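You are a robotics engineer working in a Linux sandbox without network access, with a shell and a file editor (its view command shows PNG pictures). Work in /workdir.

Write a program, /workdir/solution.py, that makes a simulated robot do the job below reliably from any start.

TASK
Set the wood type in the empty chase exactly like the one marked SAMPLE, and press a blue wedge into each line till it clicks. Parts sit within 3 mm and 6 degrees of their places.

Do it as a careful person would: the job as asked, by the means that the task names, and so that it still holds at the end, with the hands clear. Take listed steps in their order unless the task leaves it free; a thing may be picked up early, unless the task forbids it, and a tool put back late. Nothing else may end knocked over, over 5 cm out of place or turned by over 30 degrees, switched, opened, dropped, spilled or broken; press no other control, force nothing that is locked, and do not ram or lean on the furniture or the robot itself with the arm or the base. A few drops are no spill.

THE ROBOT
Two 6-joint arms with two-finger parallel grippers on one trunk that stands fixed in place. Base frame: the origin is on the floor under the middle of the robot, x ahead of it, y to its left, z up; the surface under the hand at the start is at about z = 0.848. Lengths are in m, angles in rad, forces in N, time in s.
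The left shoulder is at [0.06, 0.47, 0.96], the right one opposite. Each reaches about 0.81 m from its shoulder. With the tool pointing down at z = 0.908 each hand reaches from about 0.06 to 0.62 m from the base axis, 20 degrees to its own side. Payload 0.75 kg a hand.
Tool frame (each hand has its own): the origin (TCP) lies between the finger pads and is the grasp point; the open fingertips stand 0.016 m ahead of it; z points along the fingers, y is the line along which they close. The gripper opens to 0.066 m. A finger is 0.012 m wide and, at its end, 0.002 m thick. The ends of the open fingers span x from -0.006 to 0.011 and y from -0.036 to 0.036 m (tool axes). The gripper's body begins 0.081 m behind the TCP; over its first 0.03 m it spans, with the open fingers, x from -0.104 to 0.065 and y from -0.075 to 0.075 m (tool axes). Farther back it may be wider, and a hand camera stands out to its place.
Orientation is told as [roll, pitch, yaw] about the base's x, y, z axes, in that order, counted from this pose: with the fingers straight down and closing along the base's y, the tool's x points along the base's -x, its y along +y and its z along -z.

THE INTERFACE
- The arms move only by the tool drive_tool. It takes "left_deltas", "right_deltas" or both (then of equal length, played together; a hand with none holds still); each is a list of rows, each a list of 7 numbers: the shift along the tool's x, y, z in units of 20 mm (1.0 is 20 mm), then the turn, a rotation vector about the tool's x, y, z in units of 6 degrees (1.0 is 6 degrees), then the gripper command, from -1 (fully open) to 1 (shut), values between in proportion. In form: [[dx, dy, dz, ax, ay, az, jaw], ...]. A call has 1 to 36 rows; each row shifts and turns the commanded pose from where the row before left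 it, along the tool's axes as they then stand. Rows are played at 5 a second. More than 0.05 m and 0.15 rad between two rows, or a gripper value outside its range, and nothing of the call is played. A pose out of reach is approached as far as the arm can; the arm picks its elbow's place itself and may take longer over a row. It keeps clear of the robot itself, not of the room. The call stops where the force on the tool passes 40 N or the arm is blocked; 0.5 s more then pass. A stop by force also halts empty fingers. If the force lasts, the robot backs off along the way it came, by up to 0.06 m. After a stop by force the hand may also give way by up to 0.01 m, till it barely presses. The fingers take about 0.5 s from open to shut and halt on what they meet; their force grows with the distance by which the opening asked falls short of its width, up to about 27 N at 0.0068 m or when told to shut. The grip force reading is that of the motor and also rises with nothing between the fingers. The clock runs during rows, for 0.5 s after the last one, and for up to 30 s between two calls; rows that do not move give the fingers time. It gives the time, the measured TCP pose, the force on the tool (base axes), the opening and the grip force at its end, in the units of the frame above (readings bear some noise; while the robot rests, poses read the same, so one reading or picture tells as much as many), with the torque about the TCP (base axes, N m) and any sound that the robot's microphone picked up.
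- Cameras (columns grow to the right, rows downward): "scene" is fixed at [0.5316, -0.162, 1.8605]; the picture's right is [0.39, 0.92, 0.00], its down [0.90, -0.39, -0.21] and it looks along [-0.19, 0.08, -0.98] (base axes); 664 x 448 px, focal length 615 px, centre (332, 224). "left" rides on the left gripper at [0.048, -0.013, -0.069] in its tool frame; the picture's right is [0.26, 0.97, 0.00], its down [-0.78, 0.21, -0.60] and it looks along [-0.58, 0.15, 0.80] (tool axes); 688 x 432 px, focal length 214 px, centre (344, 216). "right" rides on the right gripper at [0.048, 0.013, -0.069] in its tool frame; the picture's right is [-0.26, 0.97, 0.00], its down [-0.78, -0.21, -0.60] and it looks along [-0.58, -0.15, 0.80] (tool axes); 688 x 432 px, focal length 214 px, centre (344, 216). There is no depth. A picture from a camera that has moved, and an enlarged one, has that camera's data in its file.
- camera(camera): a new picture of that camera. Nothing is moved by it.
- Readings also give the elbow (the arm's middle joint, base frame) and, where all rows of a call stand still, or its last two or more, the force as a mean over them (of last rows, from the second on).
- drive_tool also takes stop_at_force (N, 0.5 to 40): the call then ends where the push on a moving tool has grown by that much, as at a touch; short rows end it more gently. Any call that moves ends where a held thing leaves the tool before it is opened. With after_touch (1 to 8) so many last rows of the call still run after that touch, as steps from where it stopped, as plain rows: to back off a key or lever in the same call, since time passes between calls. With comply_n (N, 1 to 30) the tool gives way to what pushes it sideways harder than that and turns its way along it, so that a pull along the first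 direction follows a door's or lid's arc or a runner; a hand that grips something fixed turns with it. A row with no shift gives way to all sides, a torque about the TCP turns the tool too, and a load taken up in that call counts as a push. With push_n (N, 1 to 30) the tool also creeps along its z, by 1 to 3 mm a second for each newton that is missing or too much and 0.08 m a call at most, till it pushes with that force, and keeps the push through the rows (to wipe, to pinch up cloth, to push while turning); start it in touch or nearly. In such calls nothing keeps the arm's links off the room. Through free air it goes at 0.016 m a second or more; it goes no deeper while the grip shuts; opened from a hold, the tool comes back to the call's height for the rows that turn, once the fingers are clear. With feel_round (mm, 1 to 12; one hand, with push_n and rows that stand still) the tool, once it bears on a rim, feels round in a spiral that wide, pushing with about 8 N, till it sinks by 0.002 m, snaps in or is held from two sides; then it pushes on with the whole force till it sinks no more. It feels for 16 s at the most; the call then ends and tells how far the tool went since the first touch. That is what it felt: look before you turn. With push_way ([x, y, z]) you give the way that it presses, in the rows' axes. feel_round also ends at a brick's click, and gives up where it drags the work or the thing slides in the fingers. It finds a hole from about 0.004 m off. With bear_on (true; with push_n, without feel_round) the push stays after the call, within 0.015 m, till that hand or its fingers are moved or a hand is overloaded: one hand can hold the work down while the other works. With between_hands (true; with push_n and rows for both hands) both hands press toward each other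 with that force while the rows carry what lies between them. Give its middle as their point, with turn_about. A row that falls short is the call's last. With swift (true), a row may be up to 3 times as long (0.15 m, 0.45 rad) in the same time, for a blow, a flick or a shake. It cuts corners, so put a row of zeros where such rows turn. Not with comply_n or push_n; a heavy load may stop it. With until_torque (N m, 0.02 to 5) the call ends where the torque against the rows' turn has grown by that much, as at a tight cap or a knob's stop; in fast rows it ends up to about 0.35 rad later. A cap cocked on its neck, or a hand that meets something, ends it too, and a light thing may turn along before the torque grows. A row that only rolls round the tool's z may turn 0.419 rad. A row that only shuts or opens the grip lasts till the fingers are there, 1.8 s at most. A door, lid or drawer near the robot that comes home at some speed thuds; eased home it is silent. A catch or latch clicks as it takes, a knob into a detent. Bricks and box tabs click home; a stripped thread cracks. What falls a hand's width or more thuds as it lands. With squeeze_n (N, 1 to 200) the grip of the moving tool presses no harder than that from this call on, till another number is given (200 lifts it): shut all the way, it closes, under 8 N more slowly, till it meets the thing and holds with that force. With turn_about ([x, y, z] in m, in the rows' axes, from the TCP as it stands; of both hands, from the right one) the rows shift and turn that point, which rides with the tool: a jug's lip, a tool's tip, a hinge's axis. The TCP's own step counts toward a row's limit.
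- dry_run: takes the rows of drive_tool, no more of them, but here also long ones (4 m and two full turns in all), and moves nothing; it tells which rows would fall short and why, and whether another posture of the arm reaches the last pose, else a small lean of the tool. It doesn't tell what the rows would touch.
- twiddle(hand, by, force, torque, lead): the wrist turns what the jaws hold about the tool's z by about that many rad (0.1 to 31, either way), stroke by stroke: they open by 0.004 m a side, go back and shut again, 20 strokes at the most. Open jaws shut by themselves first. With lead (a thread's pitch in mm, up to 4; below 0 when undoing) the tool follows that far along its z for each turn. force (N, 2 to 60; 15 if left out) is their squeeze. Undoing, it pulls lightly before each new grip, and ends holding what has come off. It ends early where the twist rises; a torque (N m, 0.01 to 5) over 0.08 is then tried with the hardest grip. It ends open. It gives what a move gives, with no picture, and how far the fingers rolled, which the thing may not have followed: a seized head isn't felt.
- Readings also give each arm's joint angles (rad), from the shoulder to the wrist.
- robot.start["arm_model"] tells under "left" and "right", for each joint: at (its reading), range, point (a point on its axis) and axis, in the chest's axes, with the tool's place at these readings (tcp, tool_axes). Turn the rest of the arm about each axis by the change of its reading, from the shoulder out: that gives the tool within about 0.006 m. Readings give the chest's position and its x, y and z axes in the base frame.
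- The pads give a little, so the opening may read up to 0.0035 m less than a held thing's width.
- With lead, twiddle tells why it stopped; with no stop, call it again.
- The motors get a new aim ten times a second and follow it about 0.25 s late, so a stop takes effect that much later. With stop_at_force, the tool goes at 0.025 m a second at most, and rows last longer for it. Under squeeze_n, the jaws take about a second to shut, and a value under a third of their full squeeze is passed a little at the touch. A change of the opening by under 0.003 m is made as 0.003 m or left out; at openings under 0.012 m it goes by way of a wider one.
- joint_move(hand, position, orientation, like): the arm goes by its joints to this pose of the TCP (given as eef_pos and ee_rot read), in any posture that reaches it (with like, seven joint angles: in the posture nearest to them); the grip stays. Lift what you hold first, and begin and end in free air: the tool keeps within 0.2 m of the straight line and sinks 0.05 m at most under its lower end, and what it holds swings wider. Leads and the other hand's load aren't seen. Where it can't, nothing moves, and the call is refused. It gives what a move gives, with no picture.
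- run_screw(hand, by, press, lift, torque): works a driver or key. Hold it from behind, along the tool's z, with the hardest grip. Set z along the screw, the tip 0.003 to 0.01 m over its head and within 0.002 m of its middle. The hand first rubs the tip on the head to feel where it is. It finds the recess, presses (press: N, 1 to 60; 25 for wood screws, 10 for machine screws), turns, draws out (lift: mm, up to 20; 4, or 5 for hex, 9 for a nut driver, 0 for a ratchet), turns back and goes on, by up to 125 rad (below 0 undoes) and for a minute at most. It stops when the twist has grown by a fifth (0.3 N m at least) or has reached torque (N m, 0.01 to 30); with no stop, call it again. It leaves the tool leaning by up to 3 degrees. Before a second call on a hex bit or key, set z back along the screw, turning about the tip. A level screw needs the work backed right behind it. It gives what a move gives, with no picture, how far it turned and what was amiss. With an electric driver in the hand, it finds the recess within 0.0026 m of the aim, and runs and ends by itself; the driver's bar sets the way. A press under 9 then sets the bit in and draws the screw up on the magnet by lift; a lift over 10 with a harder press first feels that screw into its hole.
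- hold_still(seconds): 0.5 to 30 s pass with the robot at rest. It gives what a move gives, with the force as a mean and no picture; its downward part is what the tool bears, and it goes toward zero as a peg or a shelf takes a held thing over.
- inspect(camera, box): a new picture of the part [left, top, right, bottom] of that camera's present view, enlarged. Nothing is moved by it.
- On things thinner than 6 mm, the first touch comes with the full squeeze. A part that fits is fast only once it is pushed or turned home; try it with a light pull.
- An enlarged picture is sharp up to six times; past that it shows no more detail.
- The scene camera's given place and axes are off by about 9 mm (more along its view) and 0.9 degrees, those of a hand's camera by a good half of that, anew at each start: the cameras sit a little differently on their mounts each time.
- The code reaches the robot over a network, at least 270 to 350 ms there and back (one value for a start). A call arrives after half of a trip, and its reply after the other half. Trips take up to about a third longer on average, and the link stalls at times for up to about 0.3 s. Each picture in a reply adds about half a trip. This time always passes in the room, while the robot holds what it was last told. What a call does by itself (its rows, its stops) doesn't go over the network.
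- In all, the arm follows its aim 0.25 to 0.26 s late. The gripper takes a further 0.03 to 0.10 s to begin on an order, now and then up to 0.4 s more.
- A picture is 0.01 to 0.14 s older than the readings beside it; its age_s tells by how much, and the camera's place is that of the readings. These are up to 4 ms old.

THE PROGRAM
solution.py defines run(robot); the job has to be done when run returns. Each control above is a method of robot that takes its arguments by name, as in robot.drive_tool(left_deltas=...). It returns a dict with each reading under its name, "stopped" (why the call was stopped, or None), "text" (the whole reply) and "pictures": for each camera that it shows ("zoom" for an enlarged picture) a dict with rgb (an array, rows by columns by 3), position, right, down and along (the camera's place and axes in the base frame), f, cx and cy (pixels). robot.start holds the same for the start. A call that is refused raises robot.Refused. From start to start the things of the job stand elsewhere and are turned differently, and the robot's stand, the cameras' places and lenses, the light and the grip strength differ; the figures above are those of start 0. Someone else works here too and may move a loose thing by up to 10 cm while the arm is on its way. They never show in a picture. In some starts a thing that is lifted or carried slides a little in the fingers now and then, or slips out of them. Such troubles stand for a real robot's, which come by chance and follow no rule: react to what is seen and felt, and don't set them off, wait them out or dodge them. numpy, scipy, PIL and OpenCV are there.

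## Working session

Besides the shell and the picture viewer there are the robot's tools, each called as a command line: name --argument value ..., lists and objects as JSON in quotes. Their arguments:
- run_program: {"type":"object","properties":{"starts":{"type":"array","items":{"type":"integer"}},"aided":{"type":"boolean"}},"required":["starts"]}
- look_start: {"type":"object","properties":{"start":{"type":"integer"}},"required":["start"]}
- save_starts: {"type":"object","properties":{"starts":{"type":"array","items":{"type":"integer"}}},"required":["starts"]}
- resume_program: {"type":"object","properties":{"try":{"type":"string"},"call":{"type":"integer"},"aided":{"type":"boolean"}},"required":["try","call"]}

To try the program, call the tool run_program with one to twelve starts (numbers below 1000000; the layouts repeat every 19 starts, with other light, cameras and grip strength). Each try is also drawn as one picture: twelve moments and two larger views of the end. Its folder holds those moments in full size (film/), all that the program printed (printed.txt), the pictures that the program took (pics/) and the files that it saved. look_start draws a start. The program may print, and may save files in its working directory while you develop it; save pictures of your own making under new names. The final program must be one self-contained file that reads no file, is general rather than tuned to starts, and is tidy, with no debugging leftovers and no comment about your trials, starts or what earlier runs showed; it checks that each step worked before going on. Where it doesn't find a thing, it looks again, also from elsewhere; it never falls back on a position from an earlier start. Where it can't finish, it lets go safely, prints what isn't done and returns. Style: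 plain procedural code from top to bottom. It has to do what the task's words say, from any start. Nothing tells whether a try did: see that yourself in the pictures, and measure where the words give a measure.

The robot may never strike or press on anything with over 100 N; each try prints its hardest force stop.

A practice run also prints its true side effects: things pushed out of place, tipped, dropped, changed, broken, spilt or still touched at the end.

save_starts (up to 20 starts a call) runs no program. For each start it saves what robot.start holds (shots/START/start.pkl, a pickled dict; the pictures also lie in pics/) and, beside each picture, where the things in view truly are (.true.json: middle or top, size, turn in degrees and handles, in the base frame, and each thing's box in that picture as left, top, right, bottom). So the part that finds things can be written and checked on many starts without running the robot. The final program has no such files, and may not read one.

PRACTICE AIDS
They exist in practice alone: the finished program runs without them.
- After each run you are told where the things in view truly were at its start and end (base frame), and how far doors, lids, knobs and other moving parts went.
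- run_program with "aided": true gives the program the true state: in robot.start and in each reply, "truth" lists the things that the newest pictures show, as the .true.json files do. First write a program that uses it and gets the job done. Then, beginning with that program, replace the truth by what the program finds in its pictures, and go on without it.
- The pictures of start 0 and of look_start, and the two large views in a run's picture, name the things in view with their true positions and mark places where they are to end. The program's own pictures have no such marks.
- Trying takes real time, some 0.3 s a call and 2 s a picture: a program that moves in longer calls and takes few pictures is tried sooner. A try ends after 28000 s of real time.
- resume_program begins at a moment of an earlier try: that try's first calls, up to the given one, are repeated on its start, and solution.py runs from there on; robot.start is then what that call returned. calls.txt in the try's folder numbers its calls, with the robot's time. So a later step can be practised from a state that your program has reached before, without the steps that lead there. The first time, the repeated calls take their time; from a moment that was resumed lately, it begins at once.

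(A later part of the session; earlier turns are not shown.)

```bash
cd /workdir && cat src/p3_arm.py src/p4_work.py
```

```text
# ---------------------------------------------------------------- the arms

def new_arm(start, hand):
    """What is known of an arm: its aim, its friction, its camera's mount and its reading errors."""
    aim = frame(Rotation.from_euler("xyz", start[hand + "_ee_rot"]).as_matrix() @ DOWN, start[hand + "_eef_pos"])
    doubt = spread_of(0.008, 0.008, 0.008, 0.015, 0.015, 0.015, 0.014, 0.014, 0.012, 0.015,
                      0.003, 0.003, 0.003, 0.04, 0.04, 0.04)
    return SimpleNamespace(aim=aim, opening=0.066, mount=inverse(aim) @ view_of(start["pictures"][hand]).pose,
                           lag=np.zeros((6, 10)), lag_doubt=np.tile(np.eye(10), (6, 1, 1)),
                           errors=np.zeros(16), doubt=doubt, drift=0.004 * doubt, calibrated=False, load=None, grasp=None)


def read_joints(job, hand):
    rotation = Rotation.from_euler("xyz", job.reading[hand + "_ee_rot"]).as_matrix() @ DOWN
    return joints_for(hand, frame(rotation, job.reading[hand + "_eef_pos"]))


def true_tool(hand, errors, q):
    """The tool pose for read joints, given the errors of the joints, the scene frame and the tool."""
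    return shift(*errors[6:9]) @ turn("z", errors[9]) @ forward(hand, q + errors[:6]) @ from_twist(errors[10:])


def joints_to_read(job, hand, tools):
    errors = job.arms[hand].errors
    scene = shift(*errors[6:9]) @ turn("z", errors[9])
    return joints_for(hand, inverse(scene) @ tools @ inverse(from_twist(errors[10:]))) - errors[:6]


def tool_now(job, hand):
    return true_tool(hand, job.arms[hand].errors, read_joints(job, hand))


def play(job, hand, aims):
    """Send a series of aims to an arm, listening for a click and minding its load."""
    arm, rows = job.arms[hand], []
    for aim in aims:
        twist = to_twist(inverse(arm.aim) @ aim)
        count = int(max(np.linalg.norm(twist[:3]) / 0.045, np.linalg.norm(twist[3:]) / 0.14)) + 1
        for part in [arm.aim @ from_twist(twist * k / count) for k in range(1, count + 1)]:
            row = to_twist(inverse(arm.aim) @ part) / np.repeat([0.02, np.radians(6)], 3)
            rows.append([float(value) for value in row] + [float(1 - arm.opening / 0.033)])
            arm.aim = part
    for first in range(0, len(rows), 36):
        job.reading = job.robot.drive_tool(**{hand + "_deltas": rows[first:first + 36]})
        job.clicked |= "click" in job.reading["text"] or "snap" in job.reading["text"]
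        stopped = job.reading["stopped"] or ("out of reach" in job.reading["text"] and "a pose is out of reach")
        if stopped:
            arm.aim = forward(hand, read_joints(job, hand))
        dropped = arm.load is not None and job.reading[hand + "_width"] < 0.006
        if dropped:
            arm.load = None
        require(not dropped, "a part slipped out of the fingers")
        require(not stopped, stopped)


def set_jaws(job, hand, opening):
    job.arms[hand].opening = opening
    play(job, hand, [job.arms[hand].aim] * 2)
    return job.reading[hand + "_width"]


def lag_of(job, hand, q, way):
    """How far each joint stays behind its aim when it goes that way, and the terms this is learnt from."""
    reach = np.linalg.norm((forward(hand, q)[:3, 3] - shoulder(hand))[:2]) - 0.5
    posture = 0.008 * (q - [0.0, 0.5, 1.3, 0.0, 1.1, 0.0])
    terms = np.array([[0.008, 0.05 * reach, 0.004 * sign, 0.02 * sign * reach, *posture] for sign in way])
    return way * FRICTION + np.sum(terms * job.arms[hand].lag, axis=1), terms


def learn_lag(arm, terms, way, short):
    for j in np.flatnonzero(way):
        spread = arm.lag_doubt[j] @ terms[j]
        gain = spread / (terms[j] @ spread + 0.004 ** 2)
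        arm.lag[j] += gain * np.clip(short[j], -0.02, 0.02)
        arm.lag_doubt[j] -= np.outer(gain, spread)
        arm.lag_doubt[j, 0, 0] += 0.02


def move(job, hand, goals, step=0.03, press=None):
    """Go through tool poses on straight lines, leading each joint by its lag.

    A move that may touch something is given press, the force with which it is to bear down.
    After any other, what is left over corrects the lag.
    """
    arm, q = job.arms[hand], read_joints(job, hand)
    aim = np.clip(joints_for(hand, arm.aim), *np.sort([q + lag_of(job, hand, q, np.full(6, sign))[0] for sign in (-1, 1)], axis=0))
    way, start, aims = np.zeros(6), tool_now(job, hand), []
    for goal in goals:
        first, last = joints_to_read(job, hand, start), joints_to_read(job, hand, goal)
        levers = np.array([forward(hand, last)[2, 3] - forward(hand, last + nudge)[2, 3] for nudge in 1e-5 * np.eye(6)]) / 1e-5
        count = int(max(np.linalg.norm(goal[:3, 3] - start[:3, 3]) / step, np.abs(last - first).max() / (4 * max(step, 0.008)))) + 1
        for share in np.arange(1, count + 1) / count:
            tool = true_tool(hand, arm.errors, first + share * (last - first))
            tool[:3, 3] = start[:3, 3] + share * (goal[:3, 3] - start[:3, 3])
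            target = joints_to_read(job, hand, tool) + (press or 0.0) * levers / STIFFNESS
            moving = np.abs(target - q) > 0.001
            way[moving], q[moving] = np.sign(target - q)[moving], target[moving]
            aim[way != 0] = (q + lag_of(job, hand, q, way)[0])[way != 0]
            aims.append(forward(hand, np.clip(aim, *JOINT_LIMITS)))
        start = goal
    play(job, hand, aims + aims[-1:])
    if press is None:
        learn_lag(arm, lag_of(job, hand, q, way)[1], way, q - read_joints(job, hand))


def settle(job, hand, goal, within=0.0015, tries=4):
    """Repeat small corrections till the fingertips are at the goal. The height counts for less."""
    for attempt in range(tries + 1):
        tool = tool_now(job, hand)
        miss = np.linalg.norm((carry(tool, PAD) - carry(goal, PAD)) * [1, 1, 0.6])
        if attempt == tries or max(miss, np.linalg.norm(to_twist(inverse(goal) @ tool)[3:]) / 9) < within:
            break
        move(job, hand, [goal], 0.01)
    require(miss < 0.005, "the hand did not get to its place")


def raised(pose, height):
    return shift(0, 0, height) @ pose


def tool_over(point, heading, tilt):
    """The tool with its pads at a point, its camera toward heading and its fingers tilted that way."""
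    return shift(*point) @ turn("z", heading + np.pi) @ frame(DOWN) @ turn("y", tilt) @ shift(*-PAD)


def travel(job, hand, goals):
    """Go up, across above everything that stands in the work area, and down to the goal."""
    here, level = tool_now(job, hand), job.table + 0.075
    way = [raised(pose, max(0.0, level - pose[2, 3])) for pose in (here, goals[0])]
    move(job, hand, way + goals)


def park(job, hand):
    point, heading = ((0.30, 0.58, 1.02), -1.57) if hand == "left" else ((0.12, -0.22, 1.02), 2.2)
    goal = tool_over(point, heading, 0.0)
    if np.linalg.norm(goal[:3, 3] - tool_now(job, hand)[:3, 3]) > 0.04:
        move(job, hand, [raised(tool_now(job, hand), max(0.0, 0.97 - tool_now(job, hand)[2, 3])), goal], 0.04)


def hand_view(job, hand, point=None, span=None):
    tool = tool_now(job, hand)
    camera = tool @ job.arms[hand].mount
    view = take_view(job, hand, camera, point, span)
    view.pose, view.tool, view.opening = camera, tool, job.reading[hand + "_width"]
    return view


def guess_mounts(views, mount):
    """A few places round the given one from which the fingertips' outline would fall on edges."""
    across_view = np.arange(-0.018, 0.0181, 0.0012)
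    offsets = np.stack(np.meshgrid(across_view, across_view, 1.8 * across_view), axis=-1).reshape(-1, 3) @ mount[:3, :3].T
    score = -20 * np.sum(offsets ** 2, axis=1)
    for view in views:
        view.pose = mount
        points, ways = finger_model(view.opening)[::2].transpose(1, 0, 2)
        across = unit(project(view, points + 1e-4 * ways) - project(view, points))[:, ::-1] * [-1, 1]
        tones, pixels = cv2.GaussianBlur(view.tones, (0, 0), 2.0), project(view, points - offsets[:, None])
        rise = sample(tones, pixels - 4 * across) - sample(tones, pixels + 4 * across)
        score += np.maximum(np.tanh(0.7 * rise.max(axis=2)), -0.5 * np.tanh(rise.min(axis=2))).mean(axis=1)
    guesses = []
    for _ in range(4):
        guesses.append(shift(*offsets[score.argmax()]) @ mount)
        score[np.linalg.norm(offsets - offsets[score.argmax()], axis=1) < 0.003] = -np.inf
    return guesses


def fit_mount(views, mount, fitted):
    """Draw a guess of the camera's pose on the hand onto the fingertips. Also gives the share of outline found."""
    stiffness = np.linalg.inv(spread_of(0.006, 0.006, 0.009, 0.003, 0.003, 0.003))
    for reach in (8, 6, 4, 3, 2):
        gaps, found = [], []
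        for view in views:
            view.pose = fitted
            points, ways = finger_model(view.opening).transpose(1, 0, 2)
            pixels, across, clear = find_edges(view, points, ways, reach)
            moved = [carry(fitted @ from_twist(-nudge) @ inverse(fitted), points)
                     for nudge in np.vstack([np.zeros(6), 1e-5 * np.eye(6)])]
            gaps.append(np.sum((project(view, moved) - pixels) * across, axis=2))
            found.append(clear)
        step, share = robust_step(np.hstack(gaps), np.hstack(found), reach, stiffness, to_twist(inverse(mount) @ fitted))
        fitted = fitted @ from_twist(step)
    return fitted, share


def calibrate(job, hand):
    """Find where the hand's camera sits by looking at the fingertips over the table."""
    arm, views, fits = job.arms[hand], [], [(None, 0.0)]
    for k in range(7):
        arm.opening = (0.064, 0.046)[k % 2]
        point = (0.42 + 0.03 * job.setbacks, SIDE[hand] * (0.42 - 0.05 * k), 1.03)
        move(job, hand, [tool_over(point, -SIDE[hand] * np.pi / 2, 0.3)], 0.04)
        set_jaws(job, hand, arm.opening)
        views.append(hand_view(job, hand, carry(tool_now(job, hand), [0.003, 0, 0]), 0.09))
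        if k > 0:
            fits += [fit_mount(views[-2:], arm.mount, guess) for guess in guess_mounts(views[-2:], arm.mount)]
        mount, share = max(fits, key=lambda fit: fit[1])
        if share > 0.95:
            break
    note("mount", hand, to_twist(inverse(arm.mount) @ mount) * 1e3, share)
    require(share > 0.8, "a hand camera does not show its fingertips")
    arm.mount, arm.calibrated = mount, True


def apparent_doubt(job, hand, pose):
    """How a thing's apparent pose depends on the arm's errors, and the covariance of that pose."""
    arm, q = job.arms[hand], read_joints(job, hand)
    believed = inverse(pose) @ true_tool(hand, arm.errors, q)
    slopes = np.array([to_twist(believed @ inverse(true_tool(hand, arm.errors + nudge, q)) @ pose)
                       for nudge in 1e-5 * np.eye(len(arm.errors))]).T / 1e-5
    return slopes, slopes @ arm.doubt @ slopes.T + spread_of(0.0015, 0.0015, 0.0015, 0.012, 0.012, 0.02)


def sight(job, hand, model, pose, beside):
    """Measure a thing's pose with the hand's camera and learn the arm's errors from it.

    While those are little known, the things beside it help.
    """
    arm = job.arms[hand]
    slopes, usual = apparent_doubt(job, hand, pose)
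    blur = np.sqrt(np.trace(usual[:3, :3]) / 3)
    view = hand_view(job, hand, middle_of(model, pose), model.size.max() + 0.04 + 10 * blur + 0.02 * job.setbacks)
    beside = [thing for thing in beside if distance(thing[1], pose) < 0.13]
    held = [(arm.load, view.tool @ inverse(arm.grasp))] if arm.load else []
    rough = blur > 0.006 and model is not job.frame
    astray = usual + spread_about(frame(pose[:3, :3].T, model.middle), 0.004, 0.004, 0.008, 0.15, 0.15, 0.15)
    doubts = [usual] if rough or model is job.frame else [astray] * 2 if is_stray(job, (model, pose)) else [usual, astray]
    seen = pose
    for doubt in doubts:
        start = seen if doubt is doubts[0] else pose
        seen = fit_colours(view, start, doubt, [(model, start)] + (beside if rough else []), held)
        screens = held + [(other, seen @ inverse(pose) @ place if doubt is usual else place) for other, place in beside]
        if rough:
            found = likeness(view, model, seen, screens, 2 * SLACK) > 0.8
            doubt = doubt + spread_of(0.002, 0.002, 0.003, 0.03, 0.03, 0.01)
            fit = likeness(view, model, seen, screens, 2 * SLACK)
        else:
            seen, fit = locate(view, model, [pose, seen], doubt, screens)
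            found = fit > 0.77 and (model is job.frame or is_there(job, view, model, seen, screens))
        note("rough" if rough else "sight" if doubt is usual else "astray", hand, model.size[0] * 1e3, "blur", blur * 1e3, to_twist(inverse(pose) @ seen) * 1e3, fit, view=(view, model, seen, screens))
        if found:
            break
    else:
        arm.doubt = arm.doubt + 15 * arm.drift
    require(found, "a thing is not where it was last seen")
    gain = arm.doubt @ slopes.T @ np.linalg.inv(doubt)
    arm.errors += gain @ to_twist(inverse(pose) @ seen)
    arm.doubt = arm.doubt - gain @ slopes @ arm.doubt + arm.drift
    return tool_now(job, hand) @ inverse(view.tool) @ seen


def sight_held(job, hand):
    """Measure how the load sits in the fingers. False if the picture doesn't tell."""
    arm = job.arms[hand]
    model, pad = arm.load, arm.grasp @ shift(*PAD)
    closing = np.round(pad[:3, 1])
    pad[:3, :3] = cv2.Rodrigues(np.cross(pad[:3, 1], closing))[0] @ pad[:3, :3]
    pad[:3, 3] -= closing * np.dot(closing, pad[:3, 3] - model.middle)
    pose = tool_now(job, hand) @ shift(*PAD) @ inverse(pad)
    view = hand_view(job, hand, middle_of(model, pose), 0.075)
    seen, fit = pose, 0.0
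    for slack, swing in [(1, 0.0)] + [(3, swing) for swing in (0.0, 0.7, -0.7, 1.4, -1.4)]:
        if not swing or fit < 0.8:
            start = pose @ pad @ turn("y", swing) @ inverse(pad)
            doubt = spread_about(pad, 0.002 * slack, 0.0004, 0.002 * slack, 0.005, 0.04 * slack ** 2, 0.008)
            other, better = locate(view, model, [start, fit_colours(view, start, doubt, [(model, start)])], doubt)
            if better > fit + 0.04:
                seen, fit = other, better
    note("held", hand, model.size[0] * 1e3, to_twist(inverse(pad) @ inverse(pose) @ seen @ pad) * 1e3, fit, view=(view, model, seen, ()))
    if fit > 0.72:
        arm.grasp = inverse(seen) @ view.tool
    return fit > 0.72


# ---------------------------------------------------------------- planning

def strain(job, hand, tools):
    """How unwelcome tool poses are to an arm; infinite where it can't take them."""
    q = joints_to_read(job, hand, tools)
    cost = 2 * ramp(q[..., 2], 0.95, 0.5) ** 2 + ramp(np.abs(q[..., 5]), 2.7, 2.95) ** 2
    able = (q[..., 2] > 0.5) & (np.abs(q[..., 5]) < 2.95) & (q[..., 1] < 1.17) & (q[..., 4] < 2.0) & (q[..., 4] > 0.3)
    lowest = (tools[..., 2, :3] @ HAND_CORNERS.T).min(axis=-1) + tools[..., 2, 3]
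    return np.where(able & (np.abs(q[..., 3]) < 2.0) & (lowest > job.table + 0.033), cost, np.inf)


def eased(job, hand, tool, most):
    """The nearest pose to this one that the arm can take, tipped about the line between the pads."""
    angles = sorted(np.linspace(-most, most, 21), key=abs)
    tools = np.array([tool @ shift(*PAD) @ turn("y", angle) @ shift(*-PAD) for angle in angles])
    able = np.isfinite(strain(job, hand, tools))
    require(able.any(), "the hand can't take the pose that a part needs")
    return tools[able.argmax()]


def whim(job, count):
    """Chance costs that grow with the setbacks, so that what failed is tried in another way."""
    return job.dice.random(count) * max(job.setbacks - 1, 0)


def grasps_of(job, model, up=(0, 0, 1)):
    """Ways to hold a part from above, that being up in its frame: tool poses in that frame, widths and costs."""
    axes = np.roll(np.eye(3), np.argmax(np.abs(up)) + 1, axis=0)
    axes[:, 1:] *= np.sign(axes[:, 2] @ up)
    size = np.abs(model.size @ axes)
    above = size[2] / 2 - 0.004 if axes[2, 2] > 0.5 else 0.003
    choices = [(quarter, tilt) for quarter in range(4) for tilt in np.radians(np.arange(-45, 36, 5))]
    tools = frame(axes, model.middle) @ [tool_over((0, 0, above), quarter * np.pi / 2, tilt) for quarter, tilt in choices]
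    quarters, tilts = np.array(choices).T
    costs = ((tilts - 0.26) / 0.35) ** 2 + 0.3 * (quarters % 2) + whim(job, len(tools))
    return tools, np.where(quarters % 2, size[0], size[1]), costs


def setting_cost(tools):
    """A part goes into its line only when it is held across that line."""
    return np.where(np.abs(tools[:, 1, 1]) > 0.9, 1.0 * (tools[:, 0, 0] > 0), np.inf)


def crowding(job, part, tools, widths):
    """How nearly the fingers, opened round a part, would meet other things; infinite where they would."""
    tip = np.array([(x, side * out, z) for side in (-1, 1)
                    for x, out, z in ((0, 0.001, 0.014), (0.01, 0.001, 0.014), (-0.003, 0.007, 0.002), (0.013, 0.007, 0.002),
                                      (0, -0.003, 0.014), (0.01, -0.003, 0.014))])
    sides = np.repeat([(0, -1, 0), (0, 1, 0)], len(tip) // 2, axis=0)
    tools = part[1] @ tools
    points = (tip + sides * (widths[:, None, None] / 2 + 0.007)) @ tools[:, :3, :3].transpose(0, 2, 1) + tools[:, None, :3, 3]
    others = [other for other in near(middle_of(*part), solids(job), 0.05) if other is not part]
    room = clearance(points, others).min(axis=-1)
    return np.where(room > -0.002, 4 * ramp(room, 0.008, -0.002) ** 2, np.inf)


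def plan_move(job, part, goals, goal_costs, final=False):
    """The cheapest way to take a part to one of the goals. A final move ends in the chase."""
    model, pose = part
    tools, widths, costs = grasps_of(job, model, pose[2, :3])
    costs = costs + crowding(job, part, tools, widths) + (setting_cost(tools) if final else 0.0)
    plans = [SimpleNamespace(cost=np.inf)]
    goals, goal_costs = goals[np.isfinite(goal_costs)], goal_costs[np.isfinite(goal_costs)]
    for hand in SIDE:
        taking = costs + strain(job, hand, pose @ tools)
        for k in np.flatnonzero(np.isfinite(taking) & (len(goals) > 0)):
            total = taking[k] + strain(job, hand, goals @ tools[k]) + goal_costs
            plans.append(SimpleNamespace(cost=total.min(), hand=hand, part=part, grasp=tools[k], width=widths[k],
                                         goal=goals[total.argmin()], final=final))
    return cheapest(plans)


def cheapest(plans):
    return min(plans, key=lambda plan: plan.cost, default=SimpleNamespace(cost=np.inf))


def tray_spots(job):
    yaws = [turn("z", yaw) for yaw in job.upright + np.radians(np.arange(0, 360, 15))]
    return (np.array([shift(*point) for point in job.floor])[:, None] @ yaws).reshape(-1, 4, 4)


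def room_cost(job, spots, others):
    """How tight it is at spots on the tray; infinite where a part and the open fingers don't fit."""
    if not others:
        return np.zeros(len(spots))
    room = np.linalg.norm(spots[:, None, :2, 3] - [middle_of(*other)[:2] for other in others], axis=2).min(axis=1)
    room -= 0.006 * np.abs(np.sin(2 * (np.arctan2(spots[:, 1, 0], spots[:, 0, 0]) - job.upright)))
    return np.where(room > 0.047, ramp(room, 0.058, 0.047) ** 2, np.inf)


def onward_cost(job, model, spots, goal):
    """What it would cost to set a part from each of the spots."""
    tools, _, costs = grasps_of(job, model)
    onward = np.full(len(spots), np.inf)
    for hand in SIDE:
        there = costs + setting_cost(tools) + strain(job, hand, goal @ tools)
        for k in np.flatnonzero(np.isfinite(there) & (there < there.min() + 6)):
            onward = np.minimum(onward, there[k] + strain(job, hand, spots @ tools[k]))
    return onward


def others_than(job, part):
    return [other for other in job.loose if other is not part]


def plan_way_clear(job, part, place):
    """Move the loose part nearest to a place, other than this one, to a free spot."""
    blocker = min(others_than(job, part), key=lambda other: distance(other[1], place))
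    spots = tray_spots(job)
    return plan_move(job, blocker, spots, room_cost(job, spots, job.loose + [(part[0], place)]))


def plan_step(job, slot):
    """The next move toward filling a slot: straight there, by way of a better spot, or making room."""
    goal, spots, plans = job.chase @ slot.place, tray_spots(job), []
    onward = onward_cost(job, slot.model, spots, goal)
    for part in job.loose:
        if part[0] is not slot.model or is_stray(job, part):
            continue
        others = others_than(job, part)
        plans.append(plan_move(job, part, goal[None], np.zeros(1), True))
        if plans[-1].cost < 1.5:
            continue
        plans.append(plan_move(job, part, spots, onward + room_cost(job, spots, others) + 1.0))
        ideal = plan_move(job, part, spots, onward + 4.0)
        if others and ideal.cost <= plans[-1].cost:
            plans.append(plan_way_clear(job, part, ideal.goal if np.isfinite(ideal.cost) else part[1]))
            plans[-1].cost = min(ideal.cost, 100.0) if np.isfinite(plans[-1].cost) else np.inf
    return cheapest(plans)


def resting_places(job, model, others):
    """Poses on the tray, upright or not, in which a part may be let go of, and how good they are."""
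    spots = job.dice.permutation(tray_spots(job))
    room = room_cost(job, spots, others)
    spots, room = spots[np.isfinite(room)][:500], room[np.isfinite(room)][:500]
    places, costs = [], []
    for axis in "xy":
        for quarter in range(4):
            for lean in (0.0, 0.18, -0.18, 0.36, -0.36):
                pose = turn(axis, quarter * np.pi / 2 + lean) @ shift(*-model.middle)
                places.append(spots @ raised(pose, -carry(pose, model.skin[:, 0])[:, 2].min()))
                faces_away = places[-1][:, 0, 2] * (quarter % 2)
                costs.append(2 * room + 25 * min(quarter, 4 - quarter) + 10 * abs(lean) + 3 * faces_away)
    return np.concatenate(places), np.concatenate(costs)


def plan_tidying(job):
    """The move that takes the topmost stray part that can be taken to the tray, righting it as far as it goes."""
    strays = sorted((part for part in job.loose if is_stray(job, part)), key=lambda part: -middle_of(*part)[2])
    for part in strays:
        plan = plan_move(job, part, *resting_places(job, part[0], others_than(job, part)))
        if np.isfinite(plan.cost):
            return plan
    return cheapest(plan_way_clear(job, part, part[1]) for part in strays
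                    if near(middle_of(*part), others_than(job, part), 0.03))


def plan_put_back(job, hand):
    """A free place on the tray for the part that a hand is left holding, else where it came from."""
    arm = job.arms[hand]
    places, costs = resting_places(job, arm.load, job.loose)
    costs = costs + strain(job, hand, places @ arm.grasp) + whim(job, len(costs))
    return places[costs.argmin()] if np.isfinite(costs).any() else arm.taken_at @ inverse(arm.grasp)


def plan_press(job, slot):
    """The hand that is to press a wedge, and its pose in the chase's frame."""
    tools, _, costs = grasps_of(job, slot.model)
    for tool in tools:
        corner = FINGERTIP - [0.004 * np.sign(np.round(tool[2, 0], 2)), 0, 0]
        tool[:3, 3] += [0.0015 * slot.way, 0, WEDGE_HEIGHT] - carry(tool, corner)
    tools = slot.place @ tools
    totals = {hand: costs + strain(job, hand, job.chase @ tools) for hand in SIDE}
    hand = min(SIDE, key=lambda hand: totals[hand].min())
    require(np.isfinite(totals[hand].min()), "a wedge is out of reach")
    return hand, tools[totals[hand].argmin()]
```

```bash
cd /workdir && cat src/p5_hand.py; cat tail.py build.sh xslip.py ed.py nt.sh sm.py an.py
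```

```text
# ---------------------------------------------------------------- handling the parts

def approach(job, hand, model, pose, tool, beside):
    """Come down over a thing, looking at it, to a little above a tool pose in its frame. Gives its pose."""
    height = 0.03 + max(depth_of(model, pose, pose @ tool), 0.004)
    for attempt in range(4):
        blur = np.sqrt(np.trace(apparent_doubt(job, hand, tool_now(job, hand))[1][:3, :3]) / 3)
        (move if attempt else travel)(job, hand, [raised(pose @ tool, height if blur < 0.008 else 0.12)])
        seen = sight(job, hand, model, pose, beside)
        if blur < 0.006:
            break
    require(blur < 0.006, "the hand's place stays unclear")
    return seen


def depth_of(model, pose, tool):
    """How far the pads lie below the top of a thing."""
    return carry(pose, model.corners)[:, 2].max() - carry(tool, PAD)[2]


def let_go(job, hand):
    job.arms[hand].load = None
    set_jaws(job, hand, min(job.reading[hand + "_width"] + 0.013, 0.066))
    move(job, hand, [raised(tool_now(job, hand), 0.035)], 0.012)


def pick(job, hand, part, grasp, width):
    """Take a loose part and measure how it sits in the fingers."""
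    arm, others = job.arms[hand], others_than(job, part)
    arm.opening = width + 0.015
    seen = approach(job, hand, *part, grasp, others + parts_set(job, job.chase))
    goal = arm.taken_at = eased(job, hand, seen @ grasp, 0.3)
    settle(job, hand, raised(goal, 0.014 + depth_of(part[0], seen, goal)), 0.002)
    move(job, hand, [goal], 0.008)
    settle(job, hand, goal, 0.0018, 3)
    note("at grasp", to_twist(inverse(goal) @ tool_now(job, hand)) * 1e3)
    arm.grasp, job.loose = inverse(seen) @ tool_now(job, hand), others
    gripped = abs(set_jaws(job, hand, 0.0) + 0.001 - width) < 0.004
    note("shut", job.reading[hand + "_width"] * 1e3, width * 1e3, job.reading[hand + "_gripper_force"])
    if not gripped:
        let_go(job, hand)
    require(gripped, "the fingers missed a part")
    arm.load = part[0]
    move(job, hand, [raised(goal, 0.04)], 0.015)
    sight_held(job, hand)


def put_down(job, hand, spot):
    """Lower the load onto a spot till it bears, and release it."""
    arm = job.arms[hand]
    planned = arm.grasp
    travel(job, hand, [raised(spot @ planned, 0.035)])
    sight_held(job, hand)
    goal = spot @ arm.grasp
    if np.isfinite(strain(job, hand, spot @ planned)):
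        goal = eased(job, hand, goal, 0.2)
    lowest = [carry(pose, arm.load.skin[:, 0])[:, 2].min() for pose in (spot, goal @ inverse(arm.grasp))]
    goal = raised(goal, lowest[0] - lowest[1])
    move(job, hand, [raised(goal, 0.008)], 0.01)
    for depth in (0.003, 0.007, 0.011):
        move(job, hand, [raised(goal, -depth)], 0.005, press=0.0)
        note("put", depth * 1e3, to_twist(inverse(spot) @ tool_now(job, hand) @ inverse(arm.grasp)) * 1e3, job.reading[hand + "_contact_force"])
        height = tool_now(job, hand)[2, 3] - goal[2, 3]
        if height > 0.002 - depth:
            break
    require(height < 0.014, "something lies where a part was to be put")
    job.last_put = spot
    let_go(job, hand)


def seat(job, hand, slot, chase):
    """Tip the load in against one wall of its line, level it, close it up and lower it. True if it went in."""
    arm, place = job.arms[hand], chase @ slot.place
    wall = np.sign(carry(inverse(place), shoulder(hand))[1])
    edge, grasp = shift(0, wall * BODY / 2, 0), inverse(place) @ eased(job, hand, place @ arm.grasp, 0.08)

    def at(along, across, height, roll=0.0):
        tipped = edge @ turn("x", -wall * roll) @ inverse(edge)
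        return place @ shift(slot.way * along, wall * across, height) @ tipped @ grasp

    def offset():
        note("seat", to_twist(inverse(place) @ tool_now(job, hand) @ inverse(arm.grasp)) * 1e3 * [slot.way, wall, 1, 1, 1, 1], job.reading[hand + "_contact_force"])
        return (inverse(place) @ tool_now(job, hand) @ inverse(arm.grasp))[:3, 3] * [slot.way, wall, 1]

    entry, lead = (0.0, 0.0) if slot.model.colour == BLUE else (0.008, 0.003)
    move(job, hand, [at(0.008, -0.003, 0.014, 0.14)], 0.008)
    settle(job, hand, at(entry, -0.003, 0.014, 0.14))
    move(job, hand, [at(entry, -0.003, 0.002, 0.14)], 0.003, press=0.0)
    move(job, hand, [at(entry, -0.002, 0.001, 0.14), at(entry, 0.002, 0.001, 0.13)], 0.002, press=0.0)
    move(job, hand, [at(entry, 0.002, 0.001, 0.1), at(entry, 0.0005, 0.001)], 0.002, press=0.0)
    _, across, height = offset()
    if height > 0.006 or abs(across) > 0.003:
        return False
    move(job, hand, [at(-lead, 0.0, 0.0015), at(-lead, 0.0, -0.002)], 0.003, press=0.0)
    for more in (0.003, 0.006):
        along, _, height = offset()
        if along < 0.001 and height < 0.002:
            break
        move(job, hand, [at(-lead - more * (along > 0.001), 0.0, -0.002 - more * (height > 0.002))], 0.003, press=0.0)
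    return True


def set_part(job, hand, slot):
    """Carry the load to the chase and leave it in its slot."""
    arm = job.arms[hand]
    entry = slot.place @ shift(slot.way * 0.008, 0, 0)
    for _ in range(3):
        tool = inverse(job.chase) @ eased(job, hand, job.chase @ entry @ arm.grasp, 0.15)
        chase = approach(job, hand, job.frame, job.chase, tool, parts_set(job, job.chase))
        require(sight_held(job, hand), "a part sits badly in the fingers")
        slot.filled = seat(job, hand, slot, chase)
        if slot.filled:
            break
        note("RETRY")
        move(job, hand, [raised(tool_now(job, hand), 0.03)], 0.008)
    require(slot.filled, "a part did not go into its line")
    job.last_put = job.chase @ slot.place
    let_go(job, hand)


def press_wedge(job, slot):
    """Press on a wedge with the shut fingertips, harder and harder, till it clicks."""
    hand, tool = plan_press(job, slot)
    job.arms[hand].opening = 0.04
    goal = approach(job, hand, job.frame, job.chase, tool, parts_set(job, job.chase)) @ tool
    set_jaws(job, hand, 0.0)
    settle(job, hand, raised(goal, 0.008))
    for force in range(0, 30, 2):
        move(job, hand, [raised(goal, -0.001)], 0.003, press=force)
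        miss = carry(tool_now(job, hand), FINGERTIP) - carry(goal, FINGERTIP)
        note("press", force, miss * 1e3, job.reading[hand + "_contact_force"])
        if job.clicked or np.linalg.norm(miss) > 0.008 or np.linalg.norm(job.reading[hand + "_contact_force"]) > 36:
            break
    move(job, hand, [raised(tool_now(job, hand), 0.03)], 0.008)
    require(job.clicked, "a wedge did not click")


def put_loads_back(job):
    """Put down what the hands still hold. True if there was anything."""
    laden = [hand for hand in SIDE if job.arms[hand].load]
    for hand in laden:
        put_down(job, hand, plan_put_back(job, hand))
    return bool(laden)


def look_out(job, hand):
    """A wide view of the work area from a hand's camera."""
    travel(job, hand, [tool_over((0.36, 0.24 * SIDE[hand], job.table + 0.2), -0.7 * SIDE[hand], 0.6)])
    return hand_view(job, hand)


def overview(job):
    """A wide view of the work area; after setbacks the cameras take turns."""
    camera = ("scene", "right", "left")[job.setbacks % 3]
    if camera == "scene":
        return scene_view(job)
    view = look_out(job, camera)
    park(job, camera)
    return view


def look_round(job):
    """Search for the missing parts from another side, with the cameras on the hands."""
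    for hand, middle in (("left", job.tray), ("right", np.r_[job.chase[:2, 3], job.tray[2]])):
        if missing(job):
            lumps = find_lumps(look_out(job, hand), middle, job.loose + parts_set(job, job.chase))
            points = [point for point, _ in lumps if not in_chase(job.sample, point)]
            examine(job, points[:8], lambda point: hand_view(job, hand, point, 0.1))
            park(job, hand)


def take_step(job, slot):
    """Do the next thing that brings a slot nearer to being done."""
    if put_loads_back(job):
        return
    if missing(job) and job.setbacks:
        look_round(job)
    plan = plan_tidying(job)
    if np.isinf(plan.cost) and slot.filled:
        return press_wedge(job, slot)
    if np.isinf(plan.cost):
        plan = plan_step(job, slot)
    require(np.isfinite(plan.cost), "the next part is out of sight or out of reach")
    note("STEP", plan.hand, plan.part[0].size[0] * 1e3, plan.part[1][:2, 3] * 1e3, plan.goal[:2, 3] * 1e3, "cost", plan.cost, "tilt", np.degrees(np.arcsin(np.array([plan.part[1] @ plan.grasp, plan.goal @ plan.grasp])[:, 2, 0])), plan.final, plan.part[1][2, :3], plan.goal[2, :3])
    pick(job, plan.hand, plan.part, plan.grasp, plan.width)
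    return set_part(job, plan.hand, slot) if plan.final else put_down(job, plan.hand, plan.goal)


def next_slot(job):
    """The slot to work on: all the type first, then the wedges. One that keeps failing waits for the others."""
    slots = [next(slot for slot in line if not slot.filled or slot is line[-1]) for line in job.lines if not line[-1].locked]
    return min((slot for slot in slots if slot.setbacks < MOST_SETBACKS),
               key=lambda slot: (slot.model.colour == BLUE, slot.setbacks // 5), default=None)


def clear_hands(job):
    """Put down what is still held and take both hands away from the work."""
    for hand in list(SIDE) * 4:
        try:
            if job.arms[hand].load:
                put_down(job, hand, plan_put_back(job, hand))
            park(job, hand)
        except job.troubles as trouble:
            print("Could not clear the", hand, "hand:", trouble)
            job.setbacks += 1


def report(job):
    """Take a last look at the chase and print what isn't done."""
    if not job.lines:
        print("Not done: the sample could not be read, so nothing was set.")
        return
    view = scene_view(job, job.chase[:3, 3], 0.25)
    for number, line in enumerate(job.lines, 1):
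        amiss = sum(not (slot.filled and is_set(job, view, slot)) for slot in line)
        if amiss:
            print(f"Not done: {amiss} of the parts of line {number} are not seen in their places.")
        if not line[-1].locked:
            print(f"Not done: the wedge of line {number} has not clicked.")
        elif not amiss:
            print(f"Line {number} is set and locked.")


def run(robot):
    job = SimpleNamespace(robot=robot, reading=robot.start, troubles=(RuntimeError, ValueError, robot.Refused),
                          scene_pose=view_of(robot.start["pictures"]["scene"]).pose,
                          arms={hand: new_arm(robot.start, hand) for hand in SIDE},
                          frame=chase_model(), table=TABLE_HEIGHT, lines=[], loose=[], before=None,
                          last_put=np.eye(4), clicked=False, setbacks=0, dice=np.random.default_rng(0))
    job = restore(job)
    for _ in range(MOST_STEPS):
        slot, job.clicked = None, False
        try:
            for hand in SIDE:
                if not job.arms[hand].calibrated:
                    calibrate(job, hand)
                park(job, hand)
            if not job.lines:
                read_sample(job, overview(job))
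            checkpoint(job)
            survey(job)
            slot = next_slot(job)
            if slot is None:
                note("DONE")
                break
            job.setbacks = slot.setbacks
            take_step(job, slot)
        except job.troubles as trouble:
            note("SETBACK", str(trouble)[:80])
            print("Setback:", trouble)
            job.setbacks += 1
        if slot:
            slot.setbacks, slot.locked = job.setbacks, job.clicked and slot.filled and slot.model.colour == BLUE
        if job.setbacks > MOST_SETBACKS:
            break
    clear_hands(job)
    report(job)




# ---- development harness
import pickle as _pk, time as _time, traceback as _tb
_N=[0]
def _fmt(a):
    if isinstance(a,np.ndarray): return '['+' '.join('%.1f'%x for x in a.ravel())+']'
    if isinstance(a,(float,np.floating)): return '%.2f'%a
    if isinstance(a,(list,tuple)): return '('+' '.join(_fmt(x) for x in a)+')'
    return str(a)
def note(*a,view=None):
    print('#%d'%_N[0],*[_fmt(x) for x in a],flush=True,file=_N[2] if _N[2:] else None)
    if view is not None and _N[1:]:
        v,m,p,s=view
        _pk.dump((_N[0],a[0],v.pose,v.tool,v.opening,(m.size[0],m.kind is m) if m.colour!=DARK else None,p,[(x.corners,y) for x,y in s]),_N[1]);_N[1].flush()
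_RESUME=None
def checkpoint(job):
    d=dict(vars(job));d.pop('before');d.pop('troubles');r=d.pop('robot');d['pics']={c:dict(p,rgb=np.zeros(p['rgb'].shape[:2]+(0,))) for c,p in r.start['pictures'].items()}
    import zlib;open('job%d.z'%_N[0],'wb').write(zlib.compress(_pk.dumps(d)))
def restore(job):
    if _RESUME is None: return job
    import zlib,base64
    d=_pk.loads(zlib.decompress(base64.b85decode(_RESUME)));job.robot.start=dict(job.robot.start,pictures=d.pop('pics'))
    vars(job).update(d);job.before=scene_view(job);job.before.maps=job.before.maps*0;return job
class _Proxy:
    def __init__(s,r):
        s.r=r;s.start=r.start;s.Refused=r.Refused;s.f=open('log.pkl','wb');s.dump('start',{},r.start);_N.append(open('fits.pkl','wb'));_N.append(open('notes.txt','w'))
    def dump(s,n,k,r):
        r=dict(r);r['pictures']={c:{a:b for a,b in p.items() if a!='rgb'} for c,p in r.get('pictures',{}).items()}
        _pk.dump((n,k,r),s.f);s.f.flush()
    def __getattr__(s,n):
        def f(**k):
            _N[0]+=1
            r=getattr(s.r,n)(**k);s.dump(n,k,r)
            if n not in('camera','inspect'):
                odd=[l for l in r['text'].split('\n') if not l.startswith(('t:','left_','right_','chest','left joints allow','right joints allow')) and 'stops so far' not in l and l.strip()]
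                if odd or r['stopped']: note('!!',r['stopped'],odd)
            return r
        return f
_run=run
def run(robot):
    try: _run(_Proxy(robot))
    finally: note('cpu',_time.process_time())
#!/bin/bash
cd /workdir; cat src/p*.py $1 tail.py > solution.py; python3 -m py_compile solution.py

_play=play;_D={'n':0}
def play(job,hand,aims):
    arm=job.arms[hand]
    if 'dice' not in _D: _D['dice']=np.random.default_rng(int(abs(job.robot.start['left_eef_pos'][0])*1e4))
    dice=_D['dice']
    if arm.load is not None and len(aims)>10 and job.setbacks==0 and _D['n']<SLIPS and dice.random()<RATE:
        k=int(dice.integers(1,len(aims)-1));_play(job,hand,aims[:k]);_D['n']+=1
        note('INJECT',arm.load.size[0]*1e3,tool_now(job,hand)[:3,3]*1e3)
        arm.opening=job.reading[hand+'_width']+0.005;load,arm.load=arm.load,None;_play(job,hand,aims[k:k+2]);arm.opening=0.0;arm.load=load;_play(job,hand,[arm.aim]*2)
    else: _play(job,hand,aims)
SLIPS=8;RATE=0.35
import glob
def rep(old,new,count=1):
    hits=[f for f in sorted(glob.glob('/workdir/src/p*.py')) if old in open(f).read()]
    assert len(hits)==1,('hits',hits,old[:80])
    s=open(hits[0]).read(); assert count==0 or s.count(old)==count,(s.count(old),old[:80])
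    open(hits[0],'w').write(s.replace(old,new))
def redef(name,new):
    import re
    for f in sorted(glob.glob('/workdir/src/p*.py')):
        s=open(f).read();m=re.search(r'^def '+name+r'\(.*?(?=^\S|\Z)',s[:],re.S|re.M) if False else None
        i=s.find('\ndef '+name+'(')
        if i<0: continue
        j=s.find('\n\n\n',i+1)
        j=len(s) if j<0 else j+3
        open(f,'w').write(s[:i+1]+(new.strip('\n')+'\n\n\n' if new.strip() else '')+s[j:]);return
    raise KeyError(name)
#!/bin/bash
awk -v a=$2 -v b=$3 '{n=substr($1,2)+0; if(n>=a&&n<=b)print}' /workdir/runs/$1*/notes.txt | sed 's/ None//' | cut -c1-170
import sys,glob,re,numpy as np
np.set_printoptions(precision=1,suppress=True,linewidth=170)
S={}
for f in sorted(glob.glob('/workdir/runs/'+sys.argv[1]+'*/notes.txt')):
    L=open(f).read().split('\n');print('==',f.split('/')[3],'steps',sum('STEP' in l for l in L),'snap at',[' '.join(L[i+1].split()[1:3]+L[i+1].split()[-1:]) for i,l in enumerate(L) if 'snap' in l],L[-2])
    for l in L:
        w=l.split()
        if len(w)<2: continue
        m=re.search(r'\[(.*?)\]',l)
        if m and w[1] in('seat','check','at','put','held','press'): S.setdefault(w[1],[]).append([float(x) for x in m.group(1).split()])
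        bad=w[1] in('sight','held') and float(w[-1])<0.79
        if w[1]=='held' and (np.abs(S['held'][-1][:3]).max()>3.5 or abs(S['held'][-1][4])>100): bad=True
        if bad or (w[1]=='!!' and 'snap' not in l) or w[1].isupper() and w[1] not in('STEP','RESULT'): print('  ',l[:220 if w[1]=='!!' else 130])
if len(sys.argv)>2:
  for k,v in S.items():
    v=np.array(v);print(k.ljust(7),len(v),'mean',v.mean(0)[:3],'sd',v.std(0),'min',v.min(0)[:3],'max',v.max(0)[:3])
import sys
exec(open('/workdir/showfit.py').read().split("if __name__")[0])
def jac(hand,q):
    T=forward(hand,q);J=[]
    for d in 1e-6*np.eye(6):
        t=to_twist(inverse(T)@forward(hand,q+d))/1e-6;J.append(np.r_[T[:3,:3]@t[:3],T[:3,:3]@t[3:]])
    return np.array(J).T
def pose_of(r,h): return frame(Rotation.from_euler("xyz", r[h+"_ee_rot"]).as_matrix()@DOWN,r[h+"_eef_pos"])
def track(run,h):
    L=stream(glob.glob('/workdir/runs/'+run+'*')[0]+'/log.pkl');aim=pose_of(L[0][2],h);out=[]
    for n,(name,k,r) in enumerate(L):
        if h+'_deltas' in k:
            for row in k[h+'_deltas']: aim=aim@from_twist(np.array(row[:6])*np.repeat([0.02,np.radians(6)],3))
            q=joints_for(h,pose_of(r,h));qa=joints_for(h,aim)
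            out.append(SimpleNamespace(n=n,q=q,qa=qa,aim=aim,r=r,k=k,tau=jac(h,q).T@np.r_[r[h+'_contact_force'],r[h+'_torque']]))
    return out
class Fake:
    """scene camera replayed from the stored pictures of one stretch of calls without motion"""
    def __init__(s,run,n=None):
        run=glob.glob('/workdir/runs/'+run)[0];L=stream(run+'/log.pkl')
        sc=[k for k,r in enumerate(L) if r[1].get('camera')=='scene']
        n=sc[0] if n is None else min(sc,key=lambda k:abs(k-n))
        while n-1 in sc: n-=1
        ks=[]
        while n in sc: ks.append(n);n+=1
        s.views=sorted([load_view(run,k) for k in ks],key=lambda v:v.f)
        s.start=L[0][2];s.p=s.start['pictures']['scene'];s.p['rgb']=cv2.imread(run+'/pics/000_scene.png')[:,:,::-1];s.last=[]
    def inspect(s,camera,box):
        _N[0]+=1
        H,W=s.p['rgb'].shape[:2];z=W/(box[2]-box[0]);p=dict(s.p);p['f']*=z;p['cx']=(p['cx']-box[0])*z;p['cy']=(p['cy']-box[1])*z
        im=np.zeros((H,W,3),np.uint8)
        for v in sorted(s.views,key=lambda v:min(v.f,p['f']*0.97)-1e-3*v.f):
            k=p['f']/v.f;M=np.array([[k,0,p['cx']-.5-k*v.centre[0]],[0,k,p['cy']-.5-k*v.centre[1]]])
            src=v.rgb if k>0.8 else cv2.GaussianBlur(v.rgb,(0,0),0.5/k)
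            m=cv2.warpAffine(np.ones(v.rgb.shape[:2],np.float32),M,(W,H))>0.99
            im[m]=cv2.warpAffine(src,M,(W,H),flags=cv2.INTER_CUBIC,borderMode=cv2.BORDER_REPLICATE)[m]
        p['rgb']=im;s.last.append(p);return {'pictures':{'zoom':p,'scene':p}}
    def camera(s,camera): return s.inspect(camera,[0,0,*s.p['rgb'].shape[1::-1]])
```

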